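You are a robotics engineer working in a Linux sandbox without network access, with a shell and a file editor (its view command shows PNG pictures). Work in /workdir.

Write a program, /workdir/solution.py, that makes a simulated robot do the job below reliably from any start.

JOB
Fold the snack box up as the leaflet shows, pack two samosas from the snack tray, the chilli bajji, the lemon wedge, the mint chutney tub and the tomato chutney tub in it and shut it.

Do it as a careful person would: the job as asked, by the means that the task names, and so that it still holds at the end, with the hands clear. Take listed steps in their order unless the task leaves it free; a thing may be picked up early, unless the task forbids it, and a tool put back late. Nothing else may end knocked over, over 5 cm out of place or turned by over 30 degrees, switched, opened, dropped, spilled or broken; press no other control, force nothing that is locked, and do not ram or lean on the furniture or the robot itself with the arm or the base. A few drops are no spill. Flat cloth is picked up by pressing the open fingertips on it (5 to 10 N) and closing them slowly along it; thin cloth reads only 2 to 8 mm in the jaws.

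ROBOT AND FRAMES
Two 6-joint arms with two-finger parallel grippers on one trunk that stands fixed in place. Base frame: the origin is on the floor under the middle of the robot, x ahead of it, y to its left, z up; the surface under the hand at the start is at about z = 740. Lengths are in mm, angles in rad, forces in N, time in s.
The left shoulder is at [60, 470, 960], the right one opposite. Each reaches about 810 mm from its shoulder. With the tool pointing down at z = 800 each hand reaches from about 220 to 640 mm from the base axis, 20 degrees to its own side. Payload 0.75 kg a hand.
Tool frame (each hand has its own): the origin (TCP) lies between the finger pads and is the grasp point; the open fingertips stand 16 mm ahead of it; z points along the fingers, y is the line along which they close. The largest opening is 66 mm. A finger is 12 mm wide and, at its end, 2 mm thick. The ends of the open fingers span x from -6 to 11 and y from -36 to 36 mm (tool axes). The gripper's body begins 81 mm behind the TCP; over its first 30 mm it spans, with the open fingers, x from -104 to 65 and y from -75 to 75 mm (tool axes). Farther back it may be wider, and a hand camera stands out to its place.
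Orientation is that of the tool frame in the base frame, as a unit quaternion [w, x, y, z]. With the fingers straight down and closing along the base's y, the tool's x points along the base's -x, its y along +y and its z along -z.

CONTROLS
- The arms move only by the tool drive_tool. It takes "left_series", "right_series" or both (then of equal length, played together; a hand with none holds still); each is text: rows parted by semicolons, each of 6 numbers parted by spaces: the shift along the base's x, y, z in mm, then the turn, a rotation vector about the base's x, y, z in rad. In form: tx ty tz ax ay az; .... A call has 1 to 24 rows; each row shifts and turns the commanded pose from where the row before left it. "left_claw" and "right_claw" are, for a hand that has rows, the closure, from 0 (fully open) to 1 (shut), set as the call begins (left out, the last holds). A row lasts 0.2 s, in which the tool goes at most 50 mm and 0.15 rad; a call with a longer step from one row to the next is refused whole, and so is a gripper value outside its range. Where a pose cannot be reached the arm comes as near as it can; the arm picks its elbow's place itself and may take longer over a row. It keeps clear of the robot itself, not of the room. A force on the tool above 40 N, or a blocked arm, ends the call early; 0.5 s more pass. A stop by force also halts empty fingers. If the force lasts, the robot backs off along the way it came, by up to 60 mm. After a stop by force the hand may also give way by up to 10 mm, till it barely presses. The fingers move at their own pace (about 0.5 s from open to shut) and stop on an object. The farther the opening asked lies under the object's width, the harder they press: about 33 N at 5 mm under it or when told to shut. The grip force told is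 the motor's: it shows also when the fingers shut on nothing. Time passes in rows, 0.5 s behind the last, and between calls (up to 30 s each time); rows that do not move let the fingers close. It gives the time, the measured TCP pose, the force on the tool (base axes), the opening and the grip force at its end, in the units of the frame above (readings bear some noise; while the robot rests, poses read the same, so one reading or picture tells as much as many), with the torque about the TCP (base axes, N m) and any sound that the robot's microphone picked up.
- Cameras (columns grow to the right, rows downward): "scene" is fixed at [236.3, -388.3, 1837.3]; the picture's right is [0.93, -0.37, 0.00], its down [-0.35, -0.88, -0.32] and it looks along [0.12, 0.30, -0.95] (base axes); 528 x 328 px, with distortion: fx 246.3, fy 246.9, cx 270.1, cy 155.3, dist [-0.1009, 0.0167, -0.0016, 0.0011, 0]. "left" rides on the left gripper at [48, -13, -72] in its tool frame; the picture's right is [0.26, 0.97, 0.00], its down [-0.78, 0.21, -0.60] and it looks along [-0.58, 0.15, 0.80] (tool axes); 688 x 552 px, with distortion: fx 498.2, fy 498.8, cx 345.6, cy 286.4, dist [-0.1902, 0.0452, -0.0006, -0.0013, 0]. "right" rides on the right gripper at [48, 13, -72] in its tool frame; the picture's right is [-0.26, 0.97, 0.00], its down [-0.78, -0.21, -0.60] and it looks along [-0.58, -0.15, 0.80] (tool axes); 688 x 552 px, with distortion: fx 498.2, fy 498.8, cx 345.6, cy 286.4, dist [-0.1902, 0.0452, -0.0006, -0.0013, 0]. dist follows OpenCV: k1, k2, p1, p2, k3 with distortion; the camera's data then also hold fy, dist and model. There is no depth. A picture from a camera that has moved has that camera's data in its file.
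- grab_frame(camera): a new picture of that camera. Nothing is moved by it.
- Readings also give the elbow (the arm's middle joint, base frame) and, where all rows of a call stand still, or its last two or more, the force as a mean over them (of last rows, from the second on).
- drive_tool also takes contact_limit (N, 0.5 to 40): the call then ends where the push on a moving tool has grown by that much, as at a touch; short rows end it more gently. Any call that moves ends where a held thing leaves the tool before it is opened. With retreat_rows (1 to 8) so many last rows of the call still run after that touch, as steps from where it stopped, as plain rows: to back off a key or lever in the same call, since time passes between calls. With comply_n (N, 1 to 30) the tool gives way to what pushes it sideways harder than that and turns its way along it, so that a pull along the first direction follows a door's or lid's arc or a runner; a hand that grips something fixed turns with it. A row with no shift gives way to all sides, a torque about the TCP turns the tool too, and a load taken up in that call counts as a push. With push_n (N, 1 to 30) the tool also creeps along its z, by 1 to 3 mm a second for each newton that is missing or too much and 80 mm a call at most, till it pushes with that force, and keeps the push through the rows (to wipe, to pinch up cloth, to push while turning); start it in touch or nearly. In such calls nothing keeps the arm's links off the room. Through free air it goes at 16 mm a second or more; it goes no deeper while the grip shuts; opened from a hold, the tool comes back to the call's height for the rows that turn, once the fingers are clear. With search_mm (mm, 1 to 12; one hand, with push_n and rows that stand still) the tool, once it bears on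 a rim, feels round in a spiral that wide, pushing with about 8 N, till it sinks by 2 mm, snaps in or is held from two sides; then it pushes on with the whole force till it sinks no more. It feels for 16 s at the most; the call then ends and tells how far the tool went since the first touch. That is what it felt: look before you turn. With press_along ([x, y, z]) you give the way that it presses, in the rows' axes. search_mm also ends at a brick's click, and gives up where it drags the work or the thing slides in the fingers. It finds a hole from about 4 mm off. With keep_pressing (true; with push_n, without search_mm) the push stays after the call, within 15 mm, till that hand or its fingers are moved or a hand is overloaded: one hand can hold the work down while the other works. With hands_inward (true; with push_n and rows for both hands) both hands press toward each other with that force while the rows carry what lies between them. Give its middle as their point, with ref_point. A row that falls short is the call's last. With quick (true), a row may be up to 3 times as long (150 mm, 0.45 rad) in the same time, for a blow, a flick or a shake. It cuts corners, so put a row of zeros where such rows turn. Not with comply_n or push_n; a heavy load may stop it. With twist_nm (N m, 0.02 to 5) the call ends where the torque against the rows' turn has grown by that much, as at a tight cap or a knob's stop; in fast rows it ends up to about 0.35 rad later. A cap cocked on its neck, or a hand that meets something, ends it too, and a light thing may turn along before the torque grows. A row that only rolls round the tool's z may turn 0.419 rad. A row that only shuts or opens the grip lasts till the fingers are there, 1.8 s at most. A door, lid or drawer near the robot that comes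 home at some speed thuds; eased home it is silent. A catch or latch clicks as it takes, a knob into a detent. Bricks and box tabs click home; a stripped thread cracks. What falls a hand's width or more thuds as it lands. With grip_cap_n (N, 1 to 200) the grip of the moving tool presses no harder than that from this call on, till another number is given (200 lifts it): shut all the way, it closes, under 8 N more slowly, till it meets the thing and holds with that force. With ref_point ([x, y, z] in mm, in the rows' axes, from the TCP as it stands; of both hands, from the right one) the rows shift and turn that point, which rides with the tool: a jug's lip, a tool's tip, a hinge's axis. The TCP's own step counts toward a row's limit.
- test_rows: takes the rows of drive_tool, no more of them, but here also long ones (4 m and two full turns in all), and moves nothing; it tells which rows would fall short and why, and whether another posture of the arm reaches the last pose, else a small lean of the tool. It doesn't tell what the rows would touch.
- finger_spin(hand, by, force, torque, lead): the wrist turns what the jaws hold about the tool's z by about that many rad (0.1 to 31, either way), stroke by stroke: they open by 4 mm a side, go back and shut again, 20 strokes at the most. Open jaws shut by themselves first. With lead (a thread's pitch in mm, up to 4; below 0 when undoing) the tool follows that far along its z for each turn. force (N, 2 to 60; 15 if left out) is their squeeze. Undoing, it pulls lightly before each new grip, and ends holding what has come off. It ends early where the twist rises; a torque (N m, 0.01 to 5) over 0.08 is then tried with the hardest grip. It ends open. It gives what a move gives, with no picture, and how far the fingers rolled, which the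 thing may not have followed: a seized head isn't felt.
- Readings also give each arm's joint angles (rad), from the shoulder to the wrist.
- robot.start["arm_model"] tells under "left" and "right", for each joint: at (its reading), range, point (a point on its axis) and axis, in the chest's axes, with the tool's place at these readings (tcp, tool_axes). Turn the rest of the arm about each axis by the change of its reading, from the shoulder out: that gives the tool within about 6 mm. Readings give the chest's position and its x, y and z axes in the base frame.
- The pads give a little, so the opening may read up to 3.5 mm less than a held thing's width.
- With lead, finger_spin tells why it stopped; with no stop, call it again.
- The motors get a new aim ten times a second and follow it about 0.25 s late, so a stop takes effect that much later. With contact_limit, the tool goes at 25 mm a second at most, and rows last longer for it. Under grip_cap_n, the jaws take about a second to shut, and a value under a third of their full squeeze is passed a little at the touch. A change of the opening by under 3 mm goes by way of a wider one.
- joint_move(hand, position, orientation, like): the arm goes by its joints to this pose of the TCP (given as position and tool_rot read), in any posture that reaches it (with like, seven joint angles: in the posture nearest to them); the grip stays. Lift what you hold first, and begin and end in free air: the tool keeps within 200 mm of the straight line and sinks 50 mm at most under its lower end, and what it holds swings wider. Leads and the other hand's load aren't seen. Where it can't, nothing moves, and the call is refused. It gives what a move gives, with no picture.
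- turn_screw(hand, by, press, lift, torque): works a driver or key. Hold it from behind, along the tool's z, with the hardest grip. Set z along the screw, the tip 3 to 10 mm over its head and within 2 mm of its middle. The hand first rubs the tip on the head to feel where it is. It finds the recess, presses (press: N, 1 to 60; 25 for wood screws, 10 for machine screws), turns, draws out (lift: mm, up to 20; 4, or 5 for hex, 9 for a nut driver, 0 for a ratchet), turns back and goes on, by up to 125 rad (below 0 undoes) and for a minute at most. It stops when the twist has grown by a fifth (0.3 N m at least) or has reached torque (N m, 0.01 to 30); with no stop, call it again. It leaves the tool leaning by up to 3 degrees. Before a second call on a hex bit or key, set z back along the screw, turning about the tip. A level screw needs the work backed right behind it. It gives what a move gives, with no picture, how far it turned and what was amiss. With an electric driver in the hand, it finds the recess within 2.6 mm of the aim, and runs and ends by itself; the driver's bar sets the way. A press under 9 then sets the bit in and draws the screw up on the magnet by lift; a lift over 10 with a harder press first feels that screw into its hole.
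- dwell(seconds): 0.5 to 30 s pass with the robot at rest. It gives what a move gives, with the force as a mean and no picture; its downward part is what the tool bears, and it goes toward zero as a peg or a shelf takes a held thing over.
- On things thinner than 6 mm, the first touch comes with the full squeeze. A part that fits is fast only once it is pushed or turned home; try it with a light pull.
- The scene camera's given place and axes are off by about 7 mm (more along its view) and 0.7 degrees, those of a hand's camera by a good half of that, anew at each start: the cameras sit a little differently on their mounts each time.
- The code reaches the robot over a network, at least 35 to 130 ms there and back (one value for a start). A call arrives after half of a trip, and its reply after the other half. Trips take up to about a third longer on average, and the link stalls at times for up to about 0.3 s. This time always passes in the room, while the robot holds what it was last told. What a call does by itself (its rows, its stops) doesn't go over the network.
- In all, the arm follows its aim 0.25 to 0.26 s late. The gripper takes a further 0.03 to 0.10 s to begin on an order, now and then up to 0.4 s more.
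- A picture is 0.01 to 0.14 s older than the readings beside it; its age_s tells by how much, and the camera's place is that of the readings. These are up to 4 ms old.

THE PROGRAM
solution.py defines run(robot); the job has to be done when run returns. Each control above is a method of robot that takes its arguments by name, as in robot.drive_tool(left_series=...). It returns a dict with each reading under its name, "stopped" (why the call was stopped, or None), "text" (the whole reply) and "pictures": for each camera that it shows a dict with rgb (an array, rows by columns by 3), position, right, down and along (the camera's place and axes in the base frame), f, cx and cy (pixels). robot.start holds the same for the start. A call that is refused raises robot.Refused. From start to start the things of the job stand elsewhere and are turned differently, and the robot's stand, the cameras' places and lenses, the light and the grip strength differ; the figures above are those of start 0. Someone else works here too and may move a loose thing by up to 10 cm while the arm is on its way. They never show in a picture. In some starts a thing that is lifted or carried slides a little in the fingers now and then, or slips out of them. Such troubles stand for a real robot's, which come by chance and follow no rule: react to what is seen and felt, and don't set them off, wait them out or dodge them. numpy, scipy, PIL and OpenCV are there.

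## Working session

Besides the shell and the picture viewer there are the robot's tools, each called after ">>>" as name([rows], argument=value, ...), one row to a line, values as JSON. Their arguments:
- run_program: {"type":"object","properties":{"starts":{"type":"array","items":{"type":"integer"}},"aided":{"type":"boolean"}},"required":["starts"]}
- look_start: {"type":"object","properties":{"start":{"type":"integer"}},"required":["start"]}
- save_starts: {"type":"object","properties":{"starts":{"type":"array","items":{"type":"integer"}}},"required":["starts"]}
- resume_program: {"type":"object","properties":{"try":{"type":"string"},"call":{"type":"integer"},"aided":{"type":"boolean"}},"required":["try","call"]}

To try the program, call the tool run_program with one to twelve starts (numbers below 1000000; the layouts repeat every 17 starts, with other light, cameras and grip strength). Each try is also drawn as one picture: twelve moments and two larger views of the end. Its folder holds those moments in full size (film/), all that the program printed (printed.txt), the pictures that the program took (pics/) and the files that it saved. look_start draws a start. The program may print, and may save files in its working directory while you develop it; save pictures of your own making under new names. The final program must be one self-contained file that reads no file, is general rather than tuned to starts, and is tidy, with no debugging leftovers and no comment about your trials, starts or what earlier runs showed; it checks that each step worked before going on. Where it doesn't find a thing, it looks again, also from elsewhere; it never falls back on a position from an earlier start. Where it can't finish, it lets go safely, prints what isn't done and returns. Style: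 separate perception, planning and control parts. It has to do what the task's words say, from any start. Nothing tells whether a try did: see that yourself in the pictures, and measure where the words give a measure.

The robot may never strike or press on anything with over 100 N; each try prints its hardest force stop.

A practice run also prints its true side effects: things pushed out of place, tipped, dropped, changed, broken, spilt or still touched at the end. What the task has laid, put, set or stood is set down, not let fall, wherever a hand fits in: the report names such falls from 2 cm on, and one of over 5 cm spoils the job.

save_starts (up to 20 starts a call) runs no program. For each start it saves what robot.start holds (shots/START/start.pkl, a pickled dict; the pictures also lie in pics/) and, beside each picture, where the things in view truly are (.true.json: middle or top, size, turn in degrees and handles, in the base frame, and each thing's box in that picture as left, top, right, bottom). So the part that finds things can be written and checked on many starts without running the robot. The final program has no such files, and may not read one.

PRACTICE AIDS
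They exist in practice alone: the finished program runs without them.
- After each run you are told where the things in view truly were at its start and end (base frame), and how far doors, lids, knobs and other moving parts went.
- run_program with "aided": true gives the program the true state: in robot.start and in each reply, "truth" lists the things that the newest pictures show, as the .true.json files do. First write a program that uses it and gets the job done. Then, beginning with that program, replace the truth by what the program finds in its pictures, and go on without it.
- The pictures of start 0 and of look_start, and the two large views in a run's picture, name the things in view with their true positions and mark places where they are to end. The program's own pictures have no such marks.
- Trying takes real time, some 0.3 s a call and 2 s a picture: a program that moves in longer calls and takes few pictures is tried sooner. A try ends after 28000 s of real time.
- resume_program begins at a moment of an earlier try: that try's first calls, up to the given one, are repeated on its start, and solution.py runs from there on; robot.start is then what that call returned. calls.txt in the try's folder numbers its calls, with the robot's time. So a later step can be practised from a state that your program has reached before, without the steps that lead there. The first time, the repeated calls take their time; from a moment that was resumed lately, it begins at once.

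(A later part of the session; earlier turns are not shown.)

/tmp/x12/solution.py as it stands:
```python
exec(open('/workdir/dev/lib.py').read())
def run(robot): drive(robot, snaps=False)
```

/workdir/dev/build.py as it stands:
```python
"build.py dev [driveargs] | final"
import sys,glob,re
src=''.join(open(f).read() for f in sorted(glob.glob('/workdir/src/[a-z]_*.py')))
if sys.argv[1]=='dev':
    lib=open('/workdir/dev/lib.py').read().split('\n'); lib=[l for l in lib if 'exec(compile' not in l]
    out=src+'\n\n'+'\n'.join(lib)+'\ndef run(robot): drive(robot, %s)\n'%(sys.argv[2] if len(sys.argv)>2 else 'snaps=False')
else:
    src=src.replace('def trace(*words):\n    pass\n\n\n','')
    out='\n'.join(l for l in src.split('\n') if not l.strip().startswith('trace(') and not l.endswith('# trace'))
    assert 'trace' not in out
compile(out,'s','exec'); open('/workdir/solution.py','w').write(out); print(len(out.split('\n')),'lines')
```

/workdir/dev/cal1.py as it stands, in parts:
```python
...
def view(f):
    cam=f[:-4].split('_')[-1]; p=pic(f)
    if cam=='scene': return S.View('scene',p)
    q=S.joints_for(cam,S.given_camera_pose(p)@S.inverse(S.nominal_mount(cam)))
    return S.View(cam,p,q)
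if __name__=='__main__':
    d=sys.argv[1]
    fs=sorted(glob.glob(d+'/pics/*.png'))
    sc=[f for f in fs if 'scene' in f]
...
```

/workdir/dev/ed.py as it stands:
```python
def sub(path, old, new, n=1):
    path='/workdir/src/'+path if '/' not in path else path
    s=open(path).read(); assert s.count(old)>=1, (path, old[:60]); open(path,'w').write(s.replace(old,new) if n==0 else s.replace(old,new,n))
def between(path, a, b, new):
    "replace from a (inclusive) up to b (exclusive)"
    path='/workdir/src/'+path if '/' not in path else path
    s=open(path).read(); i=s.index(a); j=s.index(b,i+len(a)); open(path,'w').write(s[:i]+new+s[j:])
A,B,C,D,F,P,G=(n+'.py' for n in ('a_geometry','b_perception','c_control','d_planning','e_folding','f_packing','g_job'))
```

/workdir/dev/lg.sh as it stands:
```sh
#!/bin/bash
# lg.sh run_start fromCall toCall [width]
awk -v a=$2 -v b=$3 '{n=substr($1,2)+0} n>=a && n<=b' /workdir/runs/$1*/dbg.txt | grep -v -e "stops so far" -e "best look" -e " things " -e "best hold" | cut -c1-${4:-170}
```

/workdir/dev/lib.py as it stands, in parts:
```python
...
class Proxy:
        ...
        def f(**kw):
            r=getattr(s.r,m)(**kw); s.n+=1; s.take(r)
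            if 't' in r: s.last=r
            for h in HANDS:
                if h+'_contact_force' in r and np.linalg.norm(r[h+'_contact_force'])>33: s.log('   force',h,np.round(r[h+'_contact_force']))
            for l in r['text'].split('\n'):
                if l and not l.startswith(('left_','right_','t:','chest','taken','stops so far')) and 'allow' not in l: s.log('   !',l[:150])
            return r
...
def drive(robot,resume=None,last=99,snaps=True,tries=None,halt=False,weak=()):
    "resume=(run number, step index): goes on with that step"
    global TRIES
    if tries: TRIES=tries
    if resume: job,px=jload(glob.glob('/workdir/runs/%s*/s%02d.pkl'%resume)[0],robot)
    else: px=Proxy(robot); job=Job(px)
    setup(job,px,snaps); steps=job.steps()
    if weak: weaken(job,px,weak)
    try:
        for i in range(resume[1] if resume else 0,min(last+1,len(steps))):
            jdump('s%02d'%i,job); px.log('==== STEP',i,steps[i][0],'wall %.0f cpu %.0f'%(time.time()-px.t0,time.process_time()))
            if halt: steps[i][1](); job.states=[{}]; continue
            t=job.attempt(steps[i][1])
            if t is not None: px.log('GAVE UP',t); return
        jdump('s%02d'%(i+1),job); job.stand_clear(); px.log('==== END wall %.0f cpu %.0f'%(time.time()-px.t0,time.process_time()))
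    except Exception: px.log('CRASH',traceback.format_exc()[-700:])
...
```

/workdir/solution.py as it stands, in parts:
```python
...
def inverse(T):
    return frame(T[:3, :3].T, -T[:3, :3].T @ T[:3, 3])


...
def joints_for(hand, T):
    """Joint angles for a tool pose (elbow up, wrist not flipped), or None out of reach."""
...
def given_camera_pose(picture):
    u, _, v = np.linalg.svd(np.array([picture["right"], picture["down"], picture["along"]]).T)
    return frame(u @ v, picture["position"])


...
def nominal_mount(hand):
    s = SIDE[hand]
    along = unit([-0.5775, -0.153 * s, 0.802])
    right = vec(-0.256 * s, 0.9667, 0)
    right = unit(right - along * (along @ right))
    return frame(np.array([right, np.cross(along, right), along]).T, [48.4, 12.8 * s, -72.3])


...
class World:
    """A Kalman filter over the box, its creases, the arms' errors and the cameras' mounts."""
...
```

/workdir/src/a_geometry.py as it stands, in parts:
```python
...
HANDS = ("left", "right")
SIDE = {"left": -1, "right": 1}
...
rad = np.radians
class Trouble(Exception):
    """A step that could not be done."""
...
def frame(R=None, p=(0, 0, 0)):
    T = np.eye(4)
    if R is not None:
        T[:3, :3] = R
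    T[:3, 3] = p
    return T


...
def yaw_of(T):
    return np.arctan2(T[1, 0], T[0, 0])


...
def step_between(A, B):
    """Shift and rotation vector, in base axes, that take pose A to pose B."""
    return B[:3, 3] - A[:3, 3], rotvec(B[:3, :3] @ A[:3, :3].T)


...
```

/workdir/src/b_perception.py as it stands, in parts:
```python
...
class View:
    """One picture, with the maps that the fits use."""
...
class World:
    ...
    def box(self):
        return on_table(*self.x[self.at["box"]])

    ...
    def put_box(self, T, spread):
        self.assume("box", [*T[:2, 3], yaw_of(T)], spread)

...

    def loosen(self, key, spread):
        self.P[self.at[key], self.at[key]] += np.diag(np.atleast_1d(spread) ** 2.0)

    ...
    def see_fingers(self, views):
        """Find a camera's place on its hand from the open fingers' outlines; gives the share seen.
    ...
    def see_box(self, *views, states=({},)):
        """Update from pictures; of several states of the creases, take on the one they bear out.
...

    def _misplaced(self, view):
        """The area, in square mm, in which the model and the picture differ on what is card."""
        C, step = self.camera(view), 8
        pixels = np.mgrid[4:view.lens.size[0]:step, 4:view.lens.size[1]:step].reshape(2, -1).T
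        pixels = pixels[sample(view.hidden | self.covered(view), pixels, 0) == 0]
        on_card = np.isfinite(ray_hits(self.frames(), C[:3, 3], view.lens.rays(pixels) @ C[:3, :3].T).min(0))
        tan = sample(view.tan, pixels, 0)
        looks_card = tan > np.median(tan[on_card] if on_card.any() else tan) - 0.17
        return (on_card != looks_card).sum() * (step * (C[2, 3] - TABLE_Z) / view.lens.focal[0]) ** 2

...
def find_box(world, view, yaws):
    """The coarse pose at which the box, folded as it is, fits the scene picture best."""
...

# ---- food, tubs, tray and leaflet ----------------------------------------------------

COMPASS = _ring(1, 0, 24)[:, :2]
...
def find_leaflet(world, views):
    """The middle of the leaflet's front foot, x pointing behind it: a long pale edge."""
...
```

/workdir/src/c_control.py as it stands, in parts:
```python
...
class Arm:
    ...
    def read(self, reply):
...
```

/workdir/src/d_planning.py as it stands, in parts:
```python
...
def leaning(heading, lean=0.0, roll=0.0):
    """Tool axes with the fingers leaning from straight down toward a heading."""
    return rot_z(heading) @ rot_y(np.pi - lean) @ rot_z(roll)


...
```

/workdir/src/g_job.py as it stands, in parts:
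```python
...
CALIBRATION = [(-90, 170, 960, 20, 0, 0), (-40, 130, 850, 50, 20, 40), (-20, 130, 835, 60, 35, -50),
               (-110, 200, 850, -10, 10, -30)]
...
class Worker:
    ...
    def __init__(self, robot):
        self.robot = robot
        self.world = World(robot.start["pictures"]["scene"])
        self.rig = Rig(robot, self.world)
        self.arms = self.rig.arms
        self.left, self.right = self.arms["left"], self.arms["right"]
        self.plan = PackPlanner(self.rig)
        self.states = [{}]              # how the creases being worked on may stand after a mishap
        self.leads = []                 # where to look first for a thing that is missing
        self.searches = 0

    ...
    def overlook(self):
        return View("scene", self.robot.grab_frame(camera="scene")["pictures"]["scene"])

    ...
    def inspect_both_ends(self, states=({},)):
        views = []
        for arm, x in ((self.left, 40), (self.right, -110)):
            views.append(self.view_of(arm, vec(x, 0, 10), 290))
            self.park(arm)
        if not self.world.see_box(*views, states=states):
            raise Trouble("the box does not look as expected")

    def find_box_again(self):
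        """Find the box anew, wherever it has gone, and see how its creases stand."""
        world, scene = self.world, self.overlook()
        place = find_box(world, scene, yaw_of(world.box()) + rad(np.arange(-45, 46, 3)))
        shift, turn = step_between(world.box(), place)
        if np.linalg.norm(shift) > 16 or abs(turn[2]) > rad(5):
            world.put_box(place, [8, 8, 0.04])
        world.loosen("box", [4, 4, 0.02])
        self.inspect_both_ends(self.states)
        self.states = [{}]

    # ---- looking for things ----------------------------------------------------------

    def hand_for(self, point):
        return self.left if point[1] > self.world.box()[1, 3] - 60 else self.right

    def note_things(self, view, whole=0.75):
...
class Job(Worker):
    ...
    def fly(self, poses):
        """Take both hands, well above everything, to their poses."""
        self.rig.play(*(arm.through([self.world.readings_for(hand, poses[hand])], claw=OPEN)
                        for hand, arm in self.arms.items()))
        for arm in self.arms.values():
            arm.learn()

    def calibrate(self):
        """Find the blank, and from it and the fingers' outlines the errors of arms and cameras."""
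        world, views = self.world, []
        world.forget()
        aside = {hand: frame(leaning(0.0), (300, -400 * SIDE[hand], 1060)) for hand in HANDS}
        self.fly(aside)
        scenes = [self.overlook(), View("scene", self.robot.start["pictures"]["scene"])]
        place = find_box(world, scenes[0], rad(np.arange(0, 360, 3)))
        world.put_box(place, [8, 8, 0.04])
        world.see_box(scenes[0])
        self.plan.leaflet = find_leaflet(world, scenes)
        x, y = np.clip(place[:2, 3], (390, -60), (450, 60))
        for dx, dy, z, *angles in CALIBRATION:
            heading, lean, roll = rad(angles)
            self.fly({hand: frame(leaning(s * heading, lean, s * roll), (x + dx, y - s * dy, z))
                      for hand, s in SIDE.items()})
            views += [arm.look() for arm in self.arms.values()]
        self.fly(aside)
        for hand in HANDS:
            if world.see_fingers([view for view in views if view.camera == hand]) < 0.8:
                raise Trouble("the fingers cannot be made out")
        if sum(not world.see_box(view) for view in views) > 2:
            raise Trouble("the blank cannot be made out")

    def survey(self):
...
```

```bash
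cd /workdir; for s in 97 90 88; do echo == $s; grep joint_move runs/075_start$s/calls.txt | awk '{printf "%s:%s ", $1,$2} END{print ""}'; done; sed -n 209,256p runs/075_start97/calls.txt | awk '{printf "%s:%s:%s ", $1,$2,substr($4,1,2)} END{print ""}'; sed -n 223,262p runs/075_start90/calls.txt | awk '{printf "%s:%s:%s ", $1,$2,substr($4,1,2)} END{print ""}'; ls runs/075_start97/pics | grep png | tr '\n' ' '; echo; ls runs/075_start90/pics | grep png | tr '\n' ' '; grep -n "TURN_DOWN\|^CATCH" -A8 src/e_folding.py | head -60; bash dev/lg.sh 074_start55 215 262 140
```

```text
== 97
87:175.3 88:176.2 229:568.6 231:570.6 232:571.5 234:573.5 236:575.6 237:576.5 347:894.5 349:897.1 350:897.9 352:900.6 354:904.8 355:905.7 357:910.2 359:915.8 364:926.3 366:928.8 367:930.2 433:1118.4 434:1119.3 438:1124.5 440:1127.1 441:1128.0 454:1163.0 456:1165.6 457:1167.0 
== 90
238:548.3 239:549.1 276:624.0 277:624.8 398:935.7 400:938.1 401:939.4 427:1007.4 428:1008.1 432:1013.0 433:1013.8 
== 88
214:493.8 215:494.6 405:1014.9 406:1015.7 513:1313.6 514:1314.5 518:1320.3 519:1321.9 521:1323.8 523:1325.8 524:1326.6 550:1396.7 551:1397.6 
209:542.3:gr 210:546.2:dr 211:547.2:dr 212:548.1:dr 213:549.1:dr 214:550.9:dr 215:552.4:dr 216:553.4:dr 217:554.7:dr 218:555.7:dr 219:556.8:dr 220:557.8:dr 221:559.5:dr 222:560.7:dr 223:561.5:dr 224:563.1:dr 225:563.9:dr 226:565.1:dr 227:566.4:dr 228:567.5:dr 229:568.6:jo 230:569.7:dw 231:570.6:jo 232:571.5:jo 233:572.5:dr 234:573.5:jo 235:574.7:dw 236:575.6:jo 237:576.5:jo 238:577.3:dr 239:578.3:dr 240:580.4:dr 241:583.2:dr 242:585.3:dr 243:589.0:dr 244:592.6:dr 245:595.9:dr 246:598.9:dr 247:599.1:gr 248:603.7:dr 249:603.8:gr 250:608.3:dr 251:612.8:dr 252:612.9:gr 253:617.4:dr 254:623.1:dr 255:626.0:dr 256:632.6:dw 
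223:526.8:gr 224:531.4:dr 225:532.5:dr 226:533.3:dr 227:534.0:dr 228:535.2:dr 229:537.3:dr 230:538.6:dr 231:540.1:dr 232:541.3:dr 233:542.2:dr 234:543.2:dr 235:544.7:dr 236:546.2:dr 237:547.0:dr 238:548.3:jo 239:549.1:jo 240:549.8:dr 241:550.8:dr 242:552.8:dr 243:555.7:dr 244:557.7:dr 245:560.9:dr 246:564.2:dr 247:567.2:dr 248:567.3:gr 249:571.8:dr 250:571.9:gr 251:576.3:dr 252:580.7:dr 253:580.7:gr 254:585.2:dr 255:589.2:dr 256:592.2:dr 257:595.3:dr 258:599.7:dr 259:599.8:gr 260:604.7:dr 261:605.9:dr 262:606.6:dr 
000_left.png 000_right.png 000_scene.png 002_scene.png 004_left.png 005_right.png 008_left.png 009_right.png 012_left.png 013_right.png 016_left.png 017_right.png 019_left.png 020_right.png 024_left.png 028_right.png 032_left.png 036_right.png 039_left.png 043_right.png 047_left.png 050_right.png 054_left.png 056_left.png 074_scene.png 076_left.png 080_right.png 087_right.png 115_left.png 130_right.png 136_left.png 150_left.png 156_right.png 173_right.png 178_left.png 200_left.png 217_left.png 221_left.png 224_left.png 244_left.png 251_left.png 290_scene.png 292_left.png 295_right.png 307_right.png 328_right.png 345_right.png 348_right.png 351_right.png 373_right.png 378_right.png 391_right.png 424_right.png 438_right.png 450_right.png 464_right.png 469_scene.png 471_left.png 474_right.png 479_right.png 501_right.png 520_right.png 534_right.png 537_left.png 553_left.png 555_left.png 573_left.png 575_left.png 591_left.png 593_left.png 609_left.png 612_right.png 626_right.png 628_right.png 645_right.png 648_left.png 665_left.png 686_left.png 
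000_left.png 000_right.png 000_scene.png 002_scene.png 004_left.png 005_right.png 008_left.png 009_right.png 011_left.png 012_right.png 015_left.png 016_right.png 018_left.png 019_right.png 023_left.png 027_right.png 030_left.png 034_right.png 038_left.png 041_right.png 045_left.png 049_right.png 053_left.png 057_right.png 061_left.png 065_right.png 069_left.png 073_right.png 077_left.png 079_left.png 083_right.png 100_right.png 117_scene.png 119_left.png 123_right.png 130_right.png 151_left.png 166_right.png 172_left.png 188_left.png 194_left.png 216_left.png 233_left.png 237_left.png 240_left.png 260_left.png 267_left.png 293_scene.png 295_left.png 298_right.png 305_left.png 342_left.png 359_right.png 380_right.png 397_right.png 400_right.png 403_right.png 424_right.png 430_right.png 443_right.png 461_right.png 475_right.png 495_right.png 509_right.png 512_left.png 530_left.png 532_left.png 546_left.png 549_left.png 564_left.png 567_left.png 584_left.png 587_right.png 603_right.png 605_right.png 620_right.png 623_left.png 640_left.png 662_left.png 32:TURN_DOWN = [(135, 75, 54, 0, 0, 0), (87, 73, 54, 0, -1, -1), (60, 60, 54, 0, 0, -3),
33-             (57, 50, 52, 0, 1, -6), (57, 38, 50, 0, 2, -12), (62, 27, 44, 0, 3, -10),
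34-             (68, 19, 36, 6, 3, -8), (71, 9, 33, 10, 3, -6)]
35:CATCH = [(90, 63, 56, -35, 0, 0), (53, 62, 56, -35, -4, 0), (55, 47, 46, -20, -4, -2),
36-         (58, 32, 42, -4, -1, -6), (66, 19, 34, 6, 2, -7), (71, 9, 33, 10, 3, -6)]
37-
38-# Getting a wing and the lid between the jaws as a wedge, and then flat: the fingertips' middle
39-# (along the lid, in from the wing's crease, off the lid) and the hand's roll.
40-SQUEEZE = [(-338, -28, 7, 24), (-286, -28, 7, 24), (-286, -4, 8, 24), (-286, -2, 16, 24), (-286, 14, 16, 24),
41-           (-286, 23, 10, 3)]
42-
43-# Swinging the lid over with a finger's back: the angles of the back wall and the lid, how far up
[215] look r 104/110 at 387 19 90 err -1.1 -1.0 -0.5 side+=88 | top=92 inner=87 Lfear=90 Rfear=90
[219] pinch r [-127.   99.   31.] lag [1.3 1.1 0.8] ex [1. 0. 0.] w 2.0 sq 25
[221] pinch r [-61.  80.  34.] lag [-3.3  1.4 -1.7] ex [-1.  1. -1.] w 2.1 sq 25
[230] best turn the back ear room 25 cost 0.56
[232] hold l [92.  2. 51.] lag [-1.4 -1.5  1. ] ex [ -0.  -1. -16.] w 0.0 sq 19
[234] look r 95/116 at 386 21 90 err 0.3 -0.5 -0.5 bear+=88 | tilt 1
[237] pinch r [-125.  -99.   32.] lag [-1.5 -0.4 -0.2] ex [-0. -0. -0.] w 1.8 sq 24
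[239] pinch r [-62. -77.  30.] lag [-2.5 -4.5  3.1] ex [-1.  0.  2.] w 2.6 sq 25
[250] look r 93/113 at 385 20 90 err -0.3 -0.1 -0.5 bear-=87 | Lbear=88 Rbear=88 Lside=92
[251] ==== STEP 9 fold the back wall up wall 1181 cpu 18
[253] look r 101/120 at 384 19 90 err -1.9 0.5 -0.6  | 
[254] best get under the blank's end room 20 cost 0.10
[254] best take hold of the box room 26 cost 0.29
[256] look r 55/55 at 384 18 90 err -2.0 0.6 -0.5  | 
[260] pinch l [-11.  98.  22.] lag [ 1.1 -0.8 -0.7] ex [ 0. -0. -1.] w 1.9 sq 25
[262] under r [-332.   20.   24.] lag [ 0.2 -0.3  1.2] ex [-1.  1.  0.] w 66.1 sq 0
```

```bash
cd /workdir; python - <<'E'
exec(open('dev/ed.py').read())
sub(B,'''    def loosen(self, key, spread):
''','''    def belief(self):
        return self.x.copy(), self.P.copy(), dict(self.last_seen_from)

    def believe(self, belief):
        self.x, self.P, self.last_seen_from = (part.copy() for part in belief)

    def loosen(self, key, spread):
''')
sub(B,'''    def _misplaced(self, view):
''','''    def see_blank(self, guesses, views):
        """Of some places that scene pictures suggest for the blank, take on the one that the
        hands' pictures bear out; gives how many of these disagree with it."""
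        before, tried = self.belief(), []
        for scene, place in guesses:
            self.believe(before)
            self.put_box(place, [20, 20, 0.04])
            self.see_box(scene)
            tried.append((sum(not self.see_box(view) for view in views), self.belief()))
            if tried[-1][0] == 0:
                break
        misfits, belief = min(tried, key=lambda one: one[0])
        self.believe(belief)
        return misfits

    def _misplaced(self, view):
''')
sub(B,'''# ---- food, tubs, tray and leaflet ----------------------------------------------------
''','''def guess_blank(world, scenes):
    """Scene pictures with places at which they may show the blank.  Where an arm hides its ends,
    it can seem to lie the other way round, so both ways are given."""
    likeliest = [(scene, find_box(world, scene, rad(np.arange(0, 360, 3)))) for scene in scenes]
    return likeliest + [(scene, find_box(world, scene, yaw_of(place) + rad(np.arange(90, 270, 3))))
                        for scene, place in likeliest]


# ---- food, tubs, tray and leaflet ----------------------------------------------------
''')
between(G,'''        aside = {hand: frame(leaning(0.0), (300''','''        for dx, dy, z, *angles in CALIBRATION:''','''        aside = {hand: frame(leaning(0.0), (300, -(400 + 50 * self.searches) * SIDE[hand], 1060)) for hand in HANDS}
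        self.fly(aside)
        scenes = [self.overlook(), View("scene", self.robot.start["pictures"]["scene"])]
        guesses = guess_blank(world, scenes)
        x, y = np.clip(guesses[0][1][:2, 3], (390, -60), (450, 60)) - 12 * self.searches
''')
sub(G,'''        for hand in HANDS:
            if world.see_fingers([view for view in views if view.camera == hand]) < 0.8:
                raise Trouble("the fingers cannot be made out")
        if sum(not world.see_box(view) for view in views) > 2:
            raise Trouble("the blank cannot be made out")
''','''        fingers = min(world.see_fingers([view for view in views if view.camera == hand]) for hand in HANDS)
        if fingers < 0.8 or world.see_blank(guesses, views) > 2:
            self.searches += 1
            raise Trouble("the %s cannot be made out" % ("fingers" if fingers < 0.8 else "blank"))
        self.plan.leaflet = find_leaflet(world, scenes)
''')
between(G,'''        place = find_box(world, scene, yaw_of(world.box()) + rad(np.arange(-45, 46, 3)))''','''        self.states = [{}]

    # ---- looking for things''','''        place = find_box(world, scene, yaw_of(world.box()) + rad(np.arange(-45, 46, 3)))
        shift, turn = step_between(world.box(), place)
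        world.loosen("box", [4, 4, 0.02])
        before, found = world.belief(), False
        if np.linalg.norm(shift) > 16 or abs(turn[2]) > rad(5):
            world.put_box(place, [9, 9, 0.045])
            with suppress(Trouble):
                self.inspect_both_ends(self.states)
                found = True
        if not found:
            world.believe(before)
            self.inspect_both_ends(self.states)
''')
E
grep -n "def between" -A10 dev/ed.py; grep -n "def find_box_again" -A20 src/g_job.py; grep -n "def calibrate" -A25 src/g_job.py
```

```text
4:def between(path, a, b, new):
5-    "replace from a (inclusive) up to b (exclusive)"
6-    path='/workdir/src/'+path if '/' not in path else path
7-    s=open(path).read(); i=s.index(a); j=s.index(b,i+len(a)); open(path,'w').write(s[:i]+new+s[j:])
8-A,B,C,D,F,P,G=(n+'.py' for n in ('a_geometry','b_perception','c_control','d_planning','e_folding','f_packing','g_job'))
92:    def find_box_again(self):
93-        """Find the box anew, wherever it has gone, and see how its creases stand."""
94-        world, scene = self.world, self.overlook()
95-        place = find_box(world, scene, yaw_of(world.box()) + rad(np.arange(-45, 46, 3)))
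96-        shift, turn = step_between(world.box(), place)
97-        world.loosen("box", [4, 4, 0.02])
98-        before, found = world.belief(), False
99-        if np.linalg.norm(shift) > 16 or abs(turn[2]) > rad(5):
100-            world.put_box(place, [9, 9, 0.045])
101-            with suppress(Trouble):
102-                self.inspect_both_ends(self.states)
103-                found = True
104-        if not found:
105-            world.believe(before)
106-            self.inspect_both_ends(self.states)
107-        self.states = [{}]
108-
109-    # ---- looking for things ----------------------------------------------------------
110-
111-    def hand_for(self, point):
112-        return self.left if point[1] > self.world.box()[1, 3] - 60 else self.right
407:    def calibrate(self):
408-        """Find the blank, and from it and the fingers' outlines the errors of arms and cameras."""
409-        world, views = self.world, []
410-        world.forget()
411-        aside = {hand: frame(leaning(0.0), (300, -(400 + 50 * self.searches) * SIDE[hand], 1060)) for hand in HANDS}
412-        self.fly(aside)
413-        scenes = [self.overlook(), View("scene", self.robot.start["pictures"]["scene"])]
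414-        guesses = guess_blank(world, scenes)
415-        x, y = np.clip(guesses[0][1][:2, 3], (390, -60), (450, 60)) - 12 * self.searches
416-        for dx, dy, z, *angles in CALIBRATION:
417-            heading, lean, roll = rad(angles)
418-            self.fly({hand: frame(leaning(s * heading, lean, s * roll), (x + dx, y - s * dy, z))
419-                      for hand, s in SIDE.items()})
420-            views += [arm.look() for arm in self.arms.values()]
421-        self.fly(aside)
422-        fingers = min(world.see_fingers([view for view in views if view.camera == hand]) for hand in HANDS)
423-        if fingers < 0.8 or world.see_blank(guesses, views) > 2:
424-            self.searches += 1
425-            raise Trouble("the %s cannot be made out" % ("fingers" if fingers < 0.8 else "blank"))
426-        self.plan.leaflet = find_leaflet(world, scenes)
427-
428-    def survey(self):
429-        plan = self.plan
430-        for arm in self.arms.values():
431-            self.note_things(arm.look())
432-        self.look_for_missing()
```

```bash
cd /workdir; python - <<'E'
exec(open('dev/ed.py').read())
sub(G,'''        aside = {hand: frame(leaning(0.0), (300, -(400 + 50 * self.searches) * SIDE[hand], 1060)) for hand in HANDS}
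''','''        apart = 400 + 40 * self.searches
        aside = {hand: frame(leaning(0.0), (300, -apart * SIDE[hand], 1060)) for hand in HANDS}
''')
E
python dev/build.py final; cat > dev/cal2.py <<'E'
import sys,os,glob,time,numpy as np,importlib.util,json
from PIL import Image
from multiprocessing import Pool
def load(p,n):
    spec=importlib.util.spec_from_file_location(n,p); S=importlib.util.module_from_spec(spec); spec.loader.exec_module(S); return S
O=load('/workdir/dev/final_v1.py','O'); N=load('/workdir/solution.py','N')
def pic(f):
    p=json.load(open(f[:-4]+'.json')); p['rgb']=np.array(Image.open(f).convert('RGB')); return p
def view(S,f):
    cam=f[:-4].split('_')[-1]; p=pic(f)
    if cam=='scene': return S.View('scene',p)
    return S.View(cam,p,S.joints_for(cam,S.given_camera_pose(p)@S.inverse(S.nominal_mount(cam))))
def one(d):
    fs=sorted(glob.glob(d+'/pics/*.png'))
    sc=[f for f in fs if 'scene' in f][:2][::-1]; hs=[f for f in fs if 'scene' not in f and '/000_' not in f][:8]
    out=d[5:]
    for S in (O,N):
        t=time.process_time()
        w=S.World(pic(sc[1])); scenes=[view(S,f) for f in sc]; views=[view(S,f) for f in hs]
        if S is O:
            w.put_box(S.find_box(w,scenes[0],S.rad(np.arange(0,360,3))),[8,8,.04]); w.see_box(scenes[0]); L=S.find_leaflet(w,scenes)
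        else: g=S.guess_blank(w,scenes)
        fi=min(w.see_fingers([v for v in views if v.camera==h]) for h in S.HANDS)
        if S is O: m=sum(not w.see_box(v) for v in views)
        else: m=w.see_blank(g,views); L=S.find_leaflet(w,scenes)
        out+=' | f%.2f m%d box %.1f %.1f %.1f leaf %.0f %.0f %.0f %.0fs'%(fi,m,w.x[0],w.x[1],np.degrees(w.x[2]),L[0,3],L[1,3],np.degrees(S.yaw_of(L)),time.process_time()-t)
    return out
if __name__=='__main__':
    ds=[d for p in sys.argv[1:] for d in sorted(glob.glob('runs/%s*'%p))]
    with Pool(4) as P:
        for o in P.imap(one,ds): print(o,flush=True)
E
nproc; OMP_NUM_THREADS=1 OPENBLAS_NUM_THREADS=1 python dev/cal2.py 075 074 069
```

```text
2947 lines
2
075_start100 | f1.00 m0 box 449.1 22.2 89.1 leaf 665 -85 9 2s | f1.00 m0 box 447.9 23.5 89.2 leaf 655 -80 9 3s
075_start101 | f1.00 m0 box 374.6 81.6 85.9 leaf 605 -95 0 2s | f1.00 m0 box 374.6 80.6 85.8 leaf 610 -105 0 3s
075_start85 | f1.00 m0 box 457.8 10.0 66.9 leaf 675 20 15 2s | f1.00 m0 box 457.9 10.4 66.9 leaf 680 25 15 3s
075_start86 | f1.00 m0 box 465.5 73.5 91.4 leaf 680 110 -3 2s | f1.00 m0 box 462.8 74.1 91.5 leaf 645 110 -3 3s
075_start87 | f1.00 m0 box 416.5 -31.1 79.6 leaf 630 -110 6 2s | f1.00 m0 box 415.9 -30.2 79.6 leaf 620 -75 6 3s
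075_start88 | f1.00 m0 box 429.7 -188.4 -61.2 leaf 600 -40 3 2s | f1.00 m0 box 431.3 -188.3 -61.2 leaf 620 -40 3 3s
075_start89 | f1.00 m0 box 377.2 0.3 84.3 leaf 665 -15 6 2s | f1.00 m0 box 376.7 -1.5 84.3 leaf 660 -20 6 3s
075_start90 | f1.00 m0 box 433.4 62.5 86.9 leaf 635 -130 0 2s | f1.00 m0 box 433.1 62.1 86.8 leaf 640 -130 0 3s
075_start91 | f1.00 m8 box 385.0 -110.0 -87.0 leaf 610 125 0 4s | f1.00 m0 box 328.5 42.6 84.4 leaf 605 100 0 6s
075_start97 | f1.00 m0 box 394.5 -43.2 89.3 leaf 660 -65 0 2s | f1.00 m0 box 392.9 -43.6 89.2 leaf 645 -65 -3 3s
075_start98 | f1.00 m0 box 434.1 -29.8 79.2 leaf 650 -130 -15 2s | f1.00 m0 box 433.8 -28.2 79.2 leaf 645 -130 -15 3s
075_start99 | f1.00 m0 box 448.9 -44.0 83.0 leaf 630 -205 -12 2s | f1.00 m0 box 449.3 -43.2 83.1 leaf 635 -200 -12 3s
074_start51 | f0.98 m0 box 458.5 13.0 67.2 leaf 690 30 15 2s | f0.98 m0 box 458.0 12.3 67.1 leaf 685 20 15 3s
074_start52 | f1.00 m0 box 462.5 74.3 91.4 leaf 655 115 -6 2s | f1.00 m0 box 462.0 74.3 91.4 leaf 650 110 -3 3s
074_start54 | f1.00 m0 box 430.9 -187.9 -61.2 leaf 610 -35 3 2s | f1.00 m0 box 430.5 -188.9 -61.2 leaf 610 -40 3 3s
074_start55 | f1.00 m0 box 376.7 -0.6 84.2 leaf 665 -25 6 2s | f1.00 m0 box 376.2 -0.7 84.2 leaf 660 -25 9 3s
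074_start56 | f1.00 m0 box 433.3 62.5 86.9 leaf 630 -130 0 2s | f1.00 m0 box 433.1 62.8 87.0 leaf 640 -130 0 3s
074_start57 | f1.00 m0 box 330.5 40.0 84.3 leaf 620 95 0 2s | f1.00 m0 box 329.7 41.1 84.3 leaf 610 105 3 3s
074_start58 | f1.00 m0 box 355.6 -83.6 108.7 leaf 640 -85 -9 2s | f1.00 m0 box 355.2 -84.4 108.7 leaf 640 -85 -9 3s
074_start60 | f1.00 m0 box 358.0 -20.6 74.5 leaf 625 -125 12 2s | f1.00 m0 box 359.0 -19.4 74.6 leaf 640 -115 12 3s
074_start63 | f1.00 m0 box 391.0 -42.2 89.3 leaf 630 -60 -3 2s | f1.00 m0 box 392.1 -42.8 89.3 leaf 645 -70 -3 3s
074_start65 | f1.00 m0 box 450.0 -42.2 82.7 leaf 630 -210 -12 2s | f1.00 m0 box 448.8 -42.1 82.7 leaf 625 -205 -12 3s
074_start67 | f1.00 m0 box 374.3 77.7 85.7 leaf 605 -120 0 2s | f1.00 m0 box 375.0 78.7 85.7 leaf 615 -115 0 3s
074_start71 | f1.00 m0 box 429.3 -190.0 -61.1 leaf 595 -55 3 2s | f1.00 m0 box 430.8 -188.4 -61.0 leaf 615 -45 3 3s
069_start17 | f1.00 m0 box 458.5 12.6 67.1 leaf 685 25 15 2s | f1.00 m0 box 458.3 12.2 67.1 leaf 685 20 15 3s
069_start19 | f1.00 m0 box 415.4 -26.2 79.8 leaf 615 -85 6 2s | f1.00 m0 box 416.1 -27.2 79.8 leaf 625 -100 6 3s
069_start20 | f1.00 m0 box 431.9 -192.0 -61.4 leaf 620 -50 3 2s | f1.00 m0 box 431.7 -191.7 -61.4 leaf 620 -45 3 3s
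069_start3 | f1.00 m0 box 431.3 -188.1 -61.0 leaf 610 -40 3 2s | f1.00 m0 box 431.8 -187.7 -60.9 leaf 620 -40 3 3s
069_start37 | f0.98 m0 box 431.1 -185.2 -61.0 leaf 615 -25 3 2s | f0.98 m0 box 430.7 -187.4 -61.1 leaf 620 -50 3 3s
069_start42 | f1.00 m0 box 410.5 36.0 87.2 leaf 635 -15 -3 2s | f1.00 m0 box 409.1 36.2 87.2 leaf 625 -20 -3 3s
069_start43 | f1.00 m0 box 360.0 -17.5 74.5 leaf 640 -115 12 2s | f1.00 m0 box 360.3 -17.3 74.5 leaf 640 -110 9 3s
069_start46 | f1.00 m0 box 395.7 -45.7 89.2 leaf 670 -75 -3 2s | f1.00 m0 box 394.0 -44.7 89.2 leaf 645 -75 0 3s
069_start47 | f1.00 m0 box 433.5 -28.9 79.3 leaf 645 -115 -18 2s | f1.00 m0 box 433.8 -28.8 79.4 leaf 650 -120 -15 3s
069_start48 | f1.00 m0 box 450.3 -42.2 83.0 leaf 630 -210 -9 2s | f1.00 m0 box 450.0 -41.4 83.0 leaf 630 -205 -9 3s
069_start49 | f1.00 m0 box 448.5 20.4 89.2 leaf 655 -100 9 2s | f1.00 m0 box 448.7 22.5 89.3 leaf 660 -80 9 3s
069_start62 | f1.00 m0 box 468.9 -15.9 88.2 leaf 675 -25 18 2s | f1.00 m0 box 469.1 -17.0 88.1 leaf 680 -45 15 3s
```

```bash
cd /workdir; cp solution.py dev/final_v2.py; python dev/build.py dev "last=7, snaps=False"
```

```text
3113 lines
```

>>> run_program(starts=[97,90,91], aided=true)

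```text
start 97: the program ran to its end; ended at 558 s after 225 calls; force stops 0; side effects: none; picture: runs/076_start97/film.png
truly, at the start (base frame, mm): snack box middle [392.0, -49.0, 741.0], turned 179.0 degrees; samosa middle [465.0, 308.0, 762.0], turned -105.0 degrees; snack box inside top [391.0, -51.0, 743.0], turned 179.0 degrees; samosa middle [520.0, 270.0, 762.0], turned -45.0 degrees; chilli bajji middle [621.0, 283.0, 756.0], turned -15.0 degrees; lemon wedge middle [611.0, 227.0, 755.0], turned -5.0 degrees; mint chutney tub middle [535.0, -433.0, 755.0], turned -118.0 degrees; tomato chutney tub middle [483.0, -553.0, 755.0], turned -14.0 degrees; snack box back wall middle [390.0, -170.0, 741.0], turned to -0.0 degrees (shut 90.0, open 0.0); snack box right back ear middle [269.0, -167.0, 741.0], turned to 0.0 degrees (shut 90.0, open 0.0); snack box lid middle [388.0, -285.0, 741.0], turned to 0.0 degrees (shut 90.0, open 0.0); snack box left back ear middle [510.0, -171.0, 741.0], turned to 0.0 degrees (shut 90.0, open 0.0); snack box right lid wing middle [277.0, -287.0, 741.0], turned to 0.0 degrees (shut 90.0, open 0.0); snack box right side middle [271.0, -47.0, 741.0], turned to 0.0 degrees (shut 90.0, open 0.0); snack box left lid wing middle [499.0, -290.0, 741.0], turned to 0.0 degrees (shut 90.0, open 0.0); snack box left side middle [512.0, -51.0, 741.0], turned to 0.0 degrees (shut 90.0, open 0.0)
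truly, at the end (base frame, mm): snack box middle [384.0, -11.0, 742.0], turned -178.0 degrees; samosa middle [465.0, 308.0, 762.0], turned -105.0 degrees; snack box inside top [384.0, -13.0, 743.0], turned -178.0 degrees; samosa middle [520.0, 270.0, 762.0], turned -45.0 degrees; chilli bajji middle [621.0, 283.0, 756.0], turned -15.0 degrees; lemon wedge middle [611.0, 227.0, 755.0], turned -5.0 degrees; mint chutney tub middle [535.0, -433.0, 755.0], turned -118.0 degrees; tomato chutney tub middle [483.0, -553.0, 755.0], turned -14.0 degrees; snack box lid flap middle [395.0, -358.0, 742.0], turned to 0.1 degrees (shut 90.0, open 0.0); snack box right lid wing middle [280.0, -254.0, 742.0], turned to 0.1 degrees (shut 90.0, open 0.0); snack box lid middle [391.0, -247.0, 741.0], turned to 0.0 degrees (shut 90.0, open 0.0); snack box left lid wing middle [502.0, -247.0, 742.0], turned to 1.1 degrees (shut 90.0, open 0.0); snack box right back ear middle [287.0, -134.0, 765.0], turned to -7.9 degrees (shut 90.0, open 0.0); snack tray middle [551.0, 272.0, 746.0], turned -105.0 degrees; snack box back wall middle [387.0, -132.0, 741.0], turned to -0.0 degrees (shut 90.0, open 0.0); snack box wall top middle [381.0, 82.0, 790.0], turned to 90.0 degrees (shut 90.0, open 0.0)
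truly, parts that move: snack box back wall turns from 90 (shut) to 0 (open) degrees: -0 at the start, -0.2 to 9.5 on the way, -0 at the end; snack box right back ear turns from 90 (shut) to 0 (open) degrees: 0 at the start, -20.7 to 0.2 on the way, -7.9 at the end; snack box lid turns from 90 (shut) to 0 (open) degrees: 0 at the start, -0.1 to 0.1 on the way, 0 at the end; snack box left back ear turns from 90 (shut) to 0 (open) degrees: 0 at the start, -9.5 to 0.1 on the way, -0.8 at the end; snack box right lid wing turns from 90 (shut) to 0 (open) degrees: 0 at the start, 0 to 0.1 on the way, 0.1 at the end; snack box right side turns from 90 (shut) to 0 (open) degrees: 0 at the start, 0 to 143.5 on the way, 89.2 at the end; snack box left lid wing turns from 90 (shut) to 0 (open) degrees: 0 at the start, 0 to 1.4 on the way, 1.1 at the end; snack box left side turns from 90 (shut) to 0 (open) degrees: 0 at the start, 0 to 139.1 on the way, 89.2 at the end

start 90: the program ran to its end; ended at 602 s after 264 calls; force stops 0; side effects: none; picture: runs/076_start90/film.png
truly, at the start (base frame, mm): snack box middle [437.0, 62.0, 741.0], turned 176.0 degrees; samosa middle [574.0, 366.0, 762.0], turned 87.0 degrees; snack box inside top [437.0, 60.0, 743.0], turned 176.0 degrees; samosa middle [581.0, 299.0, 762.0], turned 27.0 degrees; chilli bajji middle [497.0, 433.0, 756.0], turned 117.0 degrees; lemon wedge middle [546.0, 463.0, 755.0], turned 127.0 degrees; mint chutney tub middle [377.0, -496.0, 755.0], turned -133.0 degrees; tomato chutney tub middle [276.0, -292.0, 755.0], turned 101.0 degrees; snack box right back ear middle [309.0, -50.0, 741.0], turned to 0.0 degrees (shut 90.0, open 0.0); snack box back wall middle [429.0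, -59.0, 741.0], turned to -0.0 degrees (shut 90.0, open 0.0); snack box right side middle [316.0, 70.0, 741.0], turned to 0.0 degrees (shut 90.0, open 0.0); snack box right front ear middle [324.0, 192.0, 741.0], turned to -0.0 degrees (shut 90.0, open 0.0); snack box right lid wing middle [311.0, -170.0, 741.0], turned to 0.0 degrees (shut 90.0, open 0.0); snack box wall top middle [446.0, 210.0, 741.0], turned to -0.0 degrees (shut 90.0, open 0.0); snack box inner wall middle [448.0, 237.0, 741.0], turned to 0.0 degrees (shut 90.0, open 0.0); snack box front wall middle [445.0, 182.0, 741.0], turned to -0.0 degrees (shut 90.0, open 0.0)
truly, at the end (base frame, mm): snack box middle [389.0, 26.0, 742.0], turned 179.0 degrees; samosa middle [574.0, 366.0, 762.0], turned 87.0 degrees; snack box inside top [389.0, 25.0, 743.0], turned 179.0 degrees; samosa middle [581.0, 299.0, 762.0], turned 27.0 degrees; chilli bajji middle [497.0, 433.0, 756.0], turned 117.0 degrees; lemon wedge middle [546.0, 463.0, 755.0], turned 127.0 degrees; mint chutney tub middle [377.0, -496.0, 755.0], turned -133.0 degrees; tomato chutney tub middle [486.0, -506.0, 755.0], turned 100.0 degrees; snack box lid flap middle [382.0, -321.0, 742.0], turned to 0.1 degrees (shut 90.0, open 0.0); snack box right lid wing middle [273.0, -211.0, 742.0], turned to 0.0 degrees (shut 90.0, open 0.0); snack box lid middle [384.0, -210.0, 741.0], turned to 0.0 degrees (shut 90.0, open 0.0); snack tray middle [552.0, 388.0, 746.0], turned 27.0 degrees; snack box wall top middle [391.0, 120.0, 789.0], turned to 91.7 degrees (shut 90.0, open 0.0); snack box left lid wing middle [495.0, -215.0, 742.0], turned to 1.1 degrees (shut 90.0, open 0.0); snack box front wall middle [391.0, 123.0, 766.0], turned to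 89.4 degrees (shut 90.0, open 0.0); snack box inner wall middle [390.0, 116.0, 766.0], turned to 87.4 degrees (shut 90.0, open 0.0)
truly, parts that move: snack box right back ear turns from 90 (shut) to 0 (open) degrees: 0 at the start, -14.3 to 0 on the way, -0.6 at the end; snack box back wall turns from 90 (shut) to 0 (open) degrees: -0 at the start, -0.1 to 11 on the way, -0 at the end; snack box right side turns from 90 (shut) to 0 (open) degrees: 0 at the start, 0 to 141.4 on the way, 89.4 at the end; snack box right front ear turns from 90 (shut) to 0 (open) degrees: -0 at the start, -1 to 149.8 on the way, 89.6 at the end; snack box right lid wing turns from 90 (shut) to 0 (open) degrees: 0 at the start, 0 to 0.1 on the way, 0 at the end; snack box wall top turns from 90 (shut) to 0 (open) degrees: -0 at the start, -0.1 to 98.2 on the way, 91.7 at the end; snack box inner wall turns from 90 (shut) to 0 (open) degrees: 0 at the start, 0 to 102.6 on the way, 87.4 at the end; snack box front wall turns from 90 (shut) to 0 (open) degrees: -0 at the start, -0 to 90.6 on the way, 89.4 at the end

start 91: the program ran to its end; ended at 562 s after 238 calls; force stops 0; side effects: none; picture: runs/076_start91/film.png
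truly, at the start (base frame, mm): snack box middle [332.0, 39.0, 741.0], turned 174.0 degrees; samosa middle [391.0, 365.0, 762.0], turned -40.0 degrees; snack box inside top [332.0, 37.0, 743.0], turned 174.0 degrees; samosa middle [333.0, 399.0, 762.0], turned -100.0 degrees; chilli bajji middle [490.0, 386.0, 756.0], turned -10.0 degrees; lemon wedge middle [485.0, 329.0, 755.0], turned 0.0 degrees; mint chutney tub middle [263.0, -388.0, 755.0], turned -67.0 degrees; tomato chutney tub middle [377.0, -389.0, 755.0], turned -102.0 degrees; snack box inner wall middle [351.0, 213.0, 741.0], turned to 0.0 degrees (shut 90.0, open 0.0); snack tray middle [421.0, 369.0, 746.0], turned -100.0 degrees; snack box wall top middle [348.0, 186.0, 741.0], turned to -0.0 degrees (shut 90.0, open 0.0); snack box back wall middle [319.0, -81.0, 741.0], turned to -0.0 degrees (shut 90.0, open 0.0); snack box left front ear middle [465.0, 147.0, 741.0], turned to -0.0 degrees (shut 90.0, open 0.0); snack box front wall middle [345.0, 159.0, 741.0], turned to -0.0 degrees (shut 90.0, open 0.0); snack box left back ear middle [439.0, -94.0, 741.0], turned to 0.0 degrees (shut 90.0, open 0.0); snack box left side middle [452.0, 26.0, 741.0], turned to 0.0 degrees (shut 90.0, open 0.0)
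truly, at the end (base frame, mm): snack box middle [381.0, 14.0, 742.0], turned 177.0 degrees; samosa middle [391.0, 365.0, 762.0], turned -40.0 degrees; snack box inside top [381.0, 12.0, 743.0], turned 177.0 degrees; samosa middle [333.0, 399.0, 762.0], turned -100.0 degrees; chilli bajji middle [490.0, 386.0, 756.0], turned -10.0 degrees; lemon wedge middle [485.0, 329.0, 755.0], turned 0.0 degrees; mint chutney tub middle [263.0, -388.0, 755.0], turned -67.0 degrees; tomato chutney tub middle [377.0, -389.0, 755.0], turned -102.0 degrees; snack box lid flap middle [365.0, -333.0, 742.0], turned to 0.1 degrees (shut 90.0, open 0.0); snack tray middle [421.0, 369.0, 746.0], turned -100.0 degrees; snack box lid middle [370.0, -222.0, 741.0], turned to 0.1 degrees (shut 90.0, open 0.0); snack box right lid wing middle [259.0, -220.0, 742.0], turned to 0.1 degrees (shut 90.0, open 0.0); snack box left lid wing middle [481.0, -230.0, 742.0], turned to 1.1 degrees (shut 90.0, open 0.0); snack box wall top middle [385.0, 107.0, 790.0], turned to 90.3 degrees (shut 90.0, open 0.0); snack box front wall middle [385.0, 111.0, 766.0], turned to 89.4 degrees (shut 90.0, open 0.0); snack box inner wall middle [385.0, 103.0, 766.0], turned to 88.8 degrees (shut 90.0, open 0.0)
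truly, parts that move: snack box inner wall turns from 90 (shut) to 0 (open) degrees: 0 at the start, 0 to 111.2 on the way, 88.8 at the end; snack box wall top turns from 90 (shut) to 0 (open) degrees: -0 at the start, -0.1 to 98 on the way, 90.3 at the end; snack box back wall turns from 90 (shut) to 0 (open) degrees: -0 at the start, -0.4 to 10.9 on the way, -0.1 at the end; snack box left front ear turns from 90 (shut) to 0 (open) degrees: -0 at the start, -10.1 to 148.9 on the way, 89.6 at the end; snack box front wall turns from 90 (shut) to 0 (open) degrees: -0 at the start, -0 to 90.6 on the way, 89.4 at the end; snack box left back ear turns from 90 (shut) to 0 (open) degrees: 0 at the start, -10.1 to 0.4 on the way, -0.8 at the end; snack box left side turns from 90 (shut) to 0 (open) degrees: 0 at the start, 0 to 139.4 on the way, 89.2 at the end; snack box lid flap turns from 90 (shut) to 0 (open) degrees: 0 at the start, 0 to 0.1 on the way, 0.1 at the end
```

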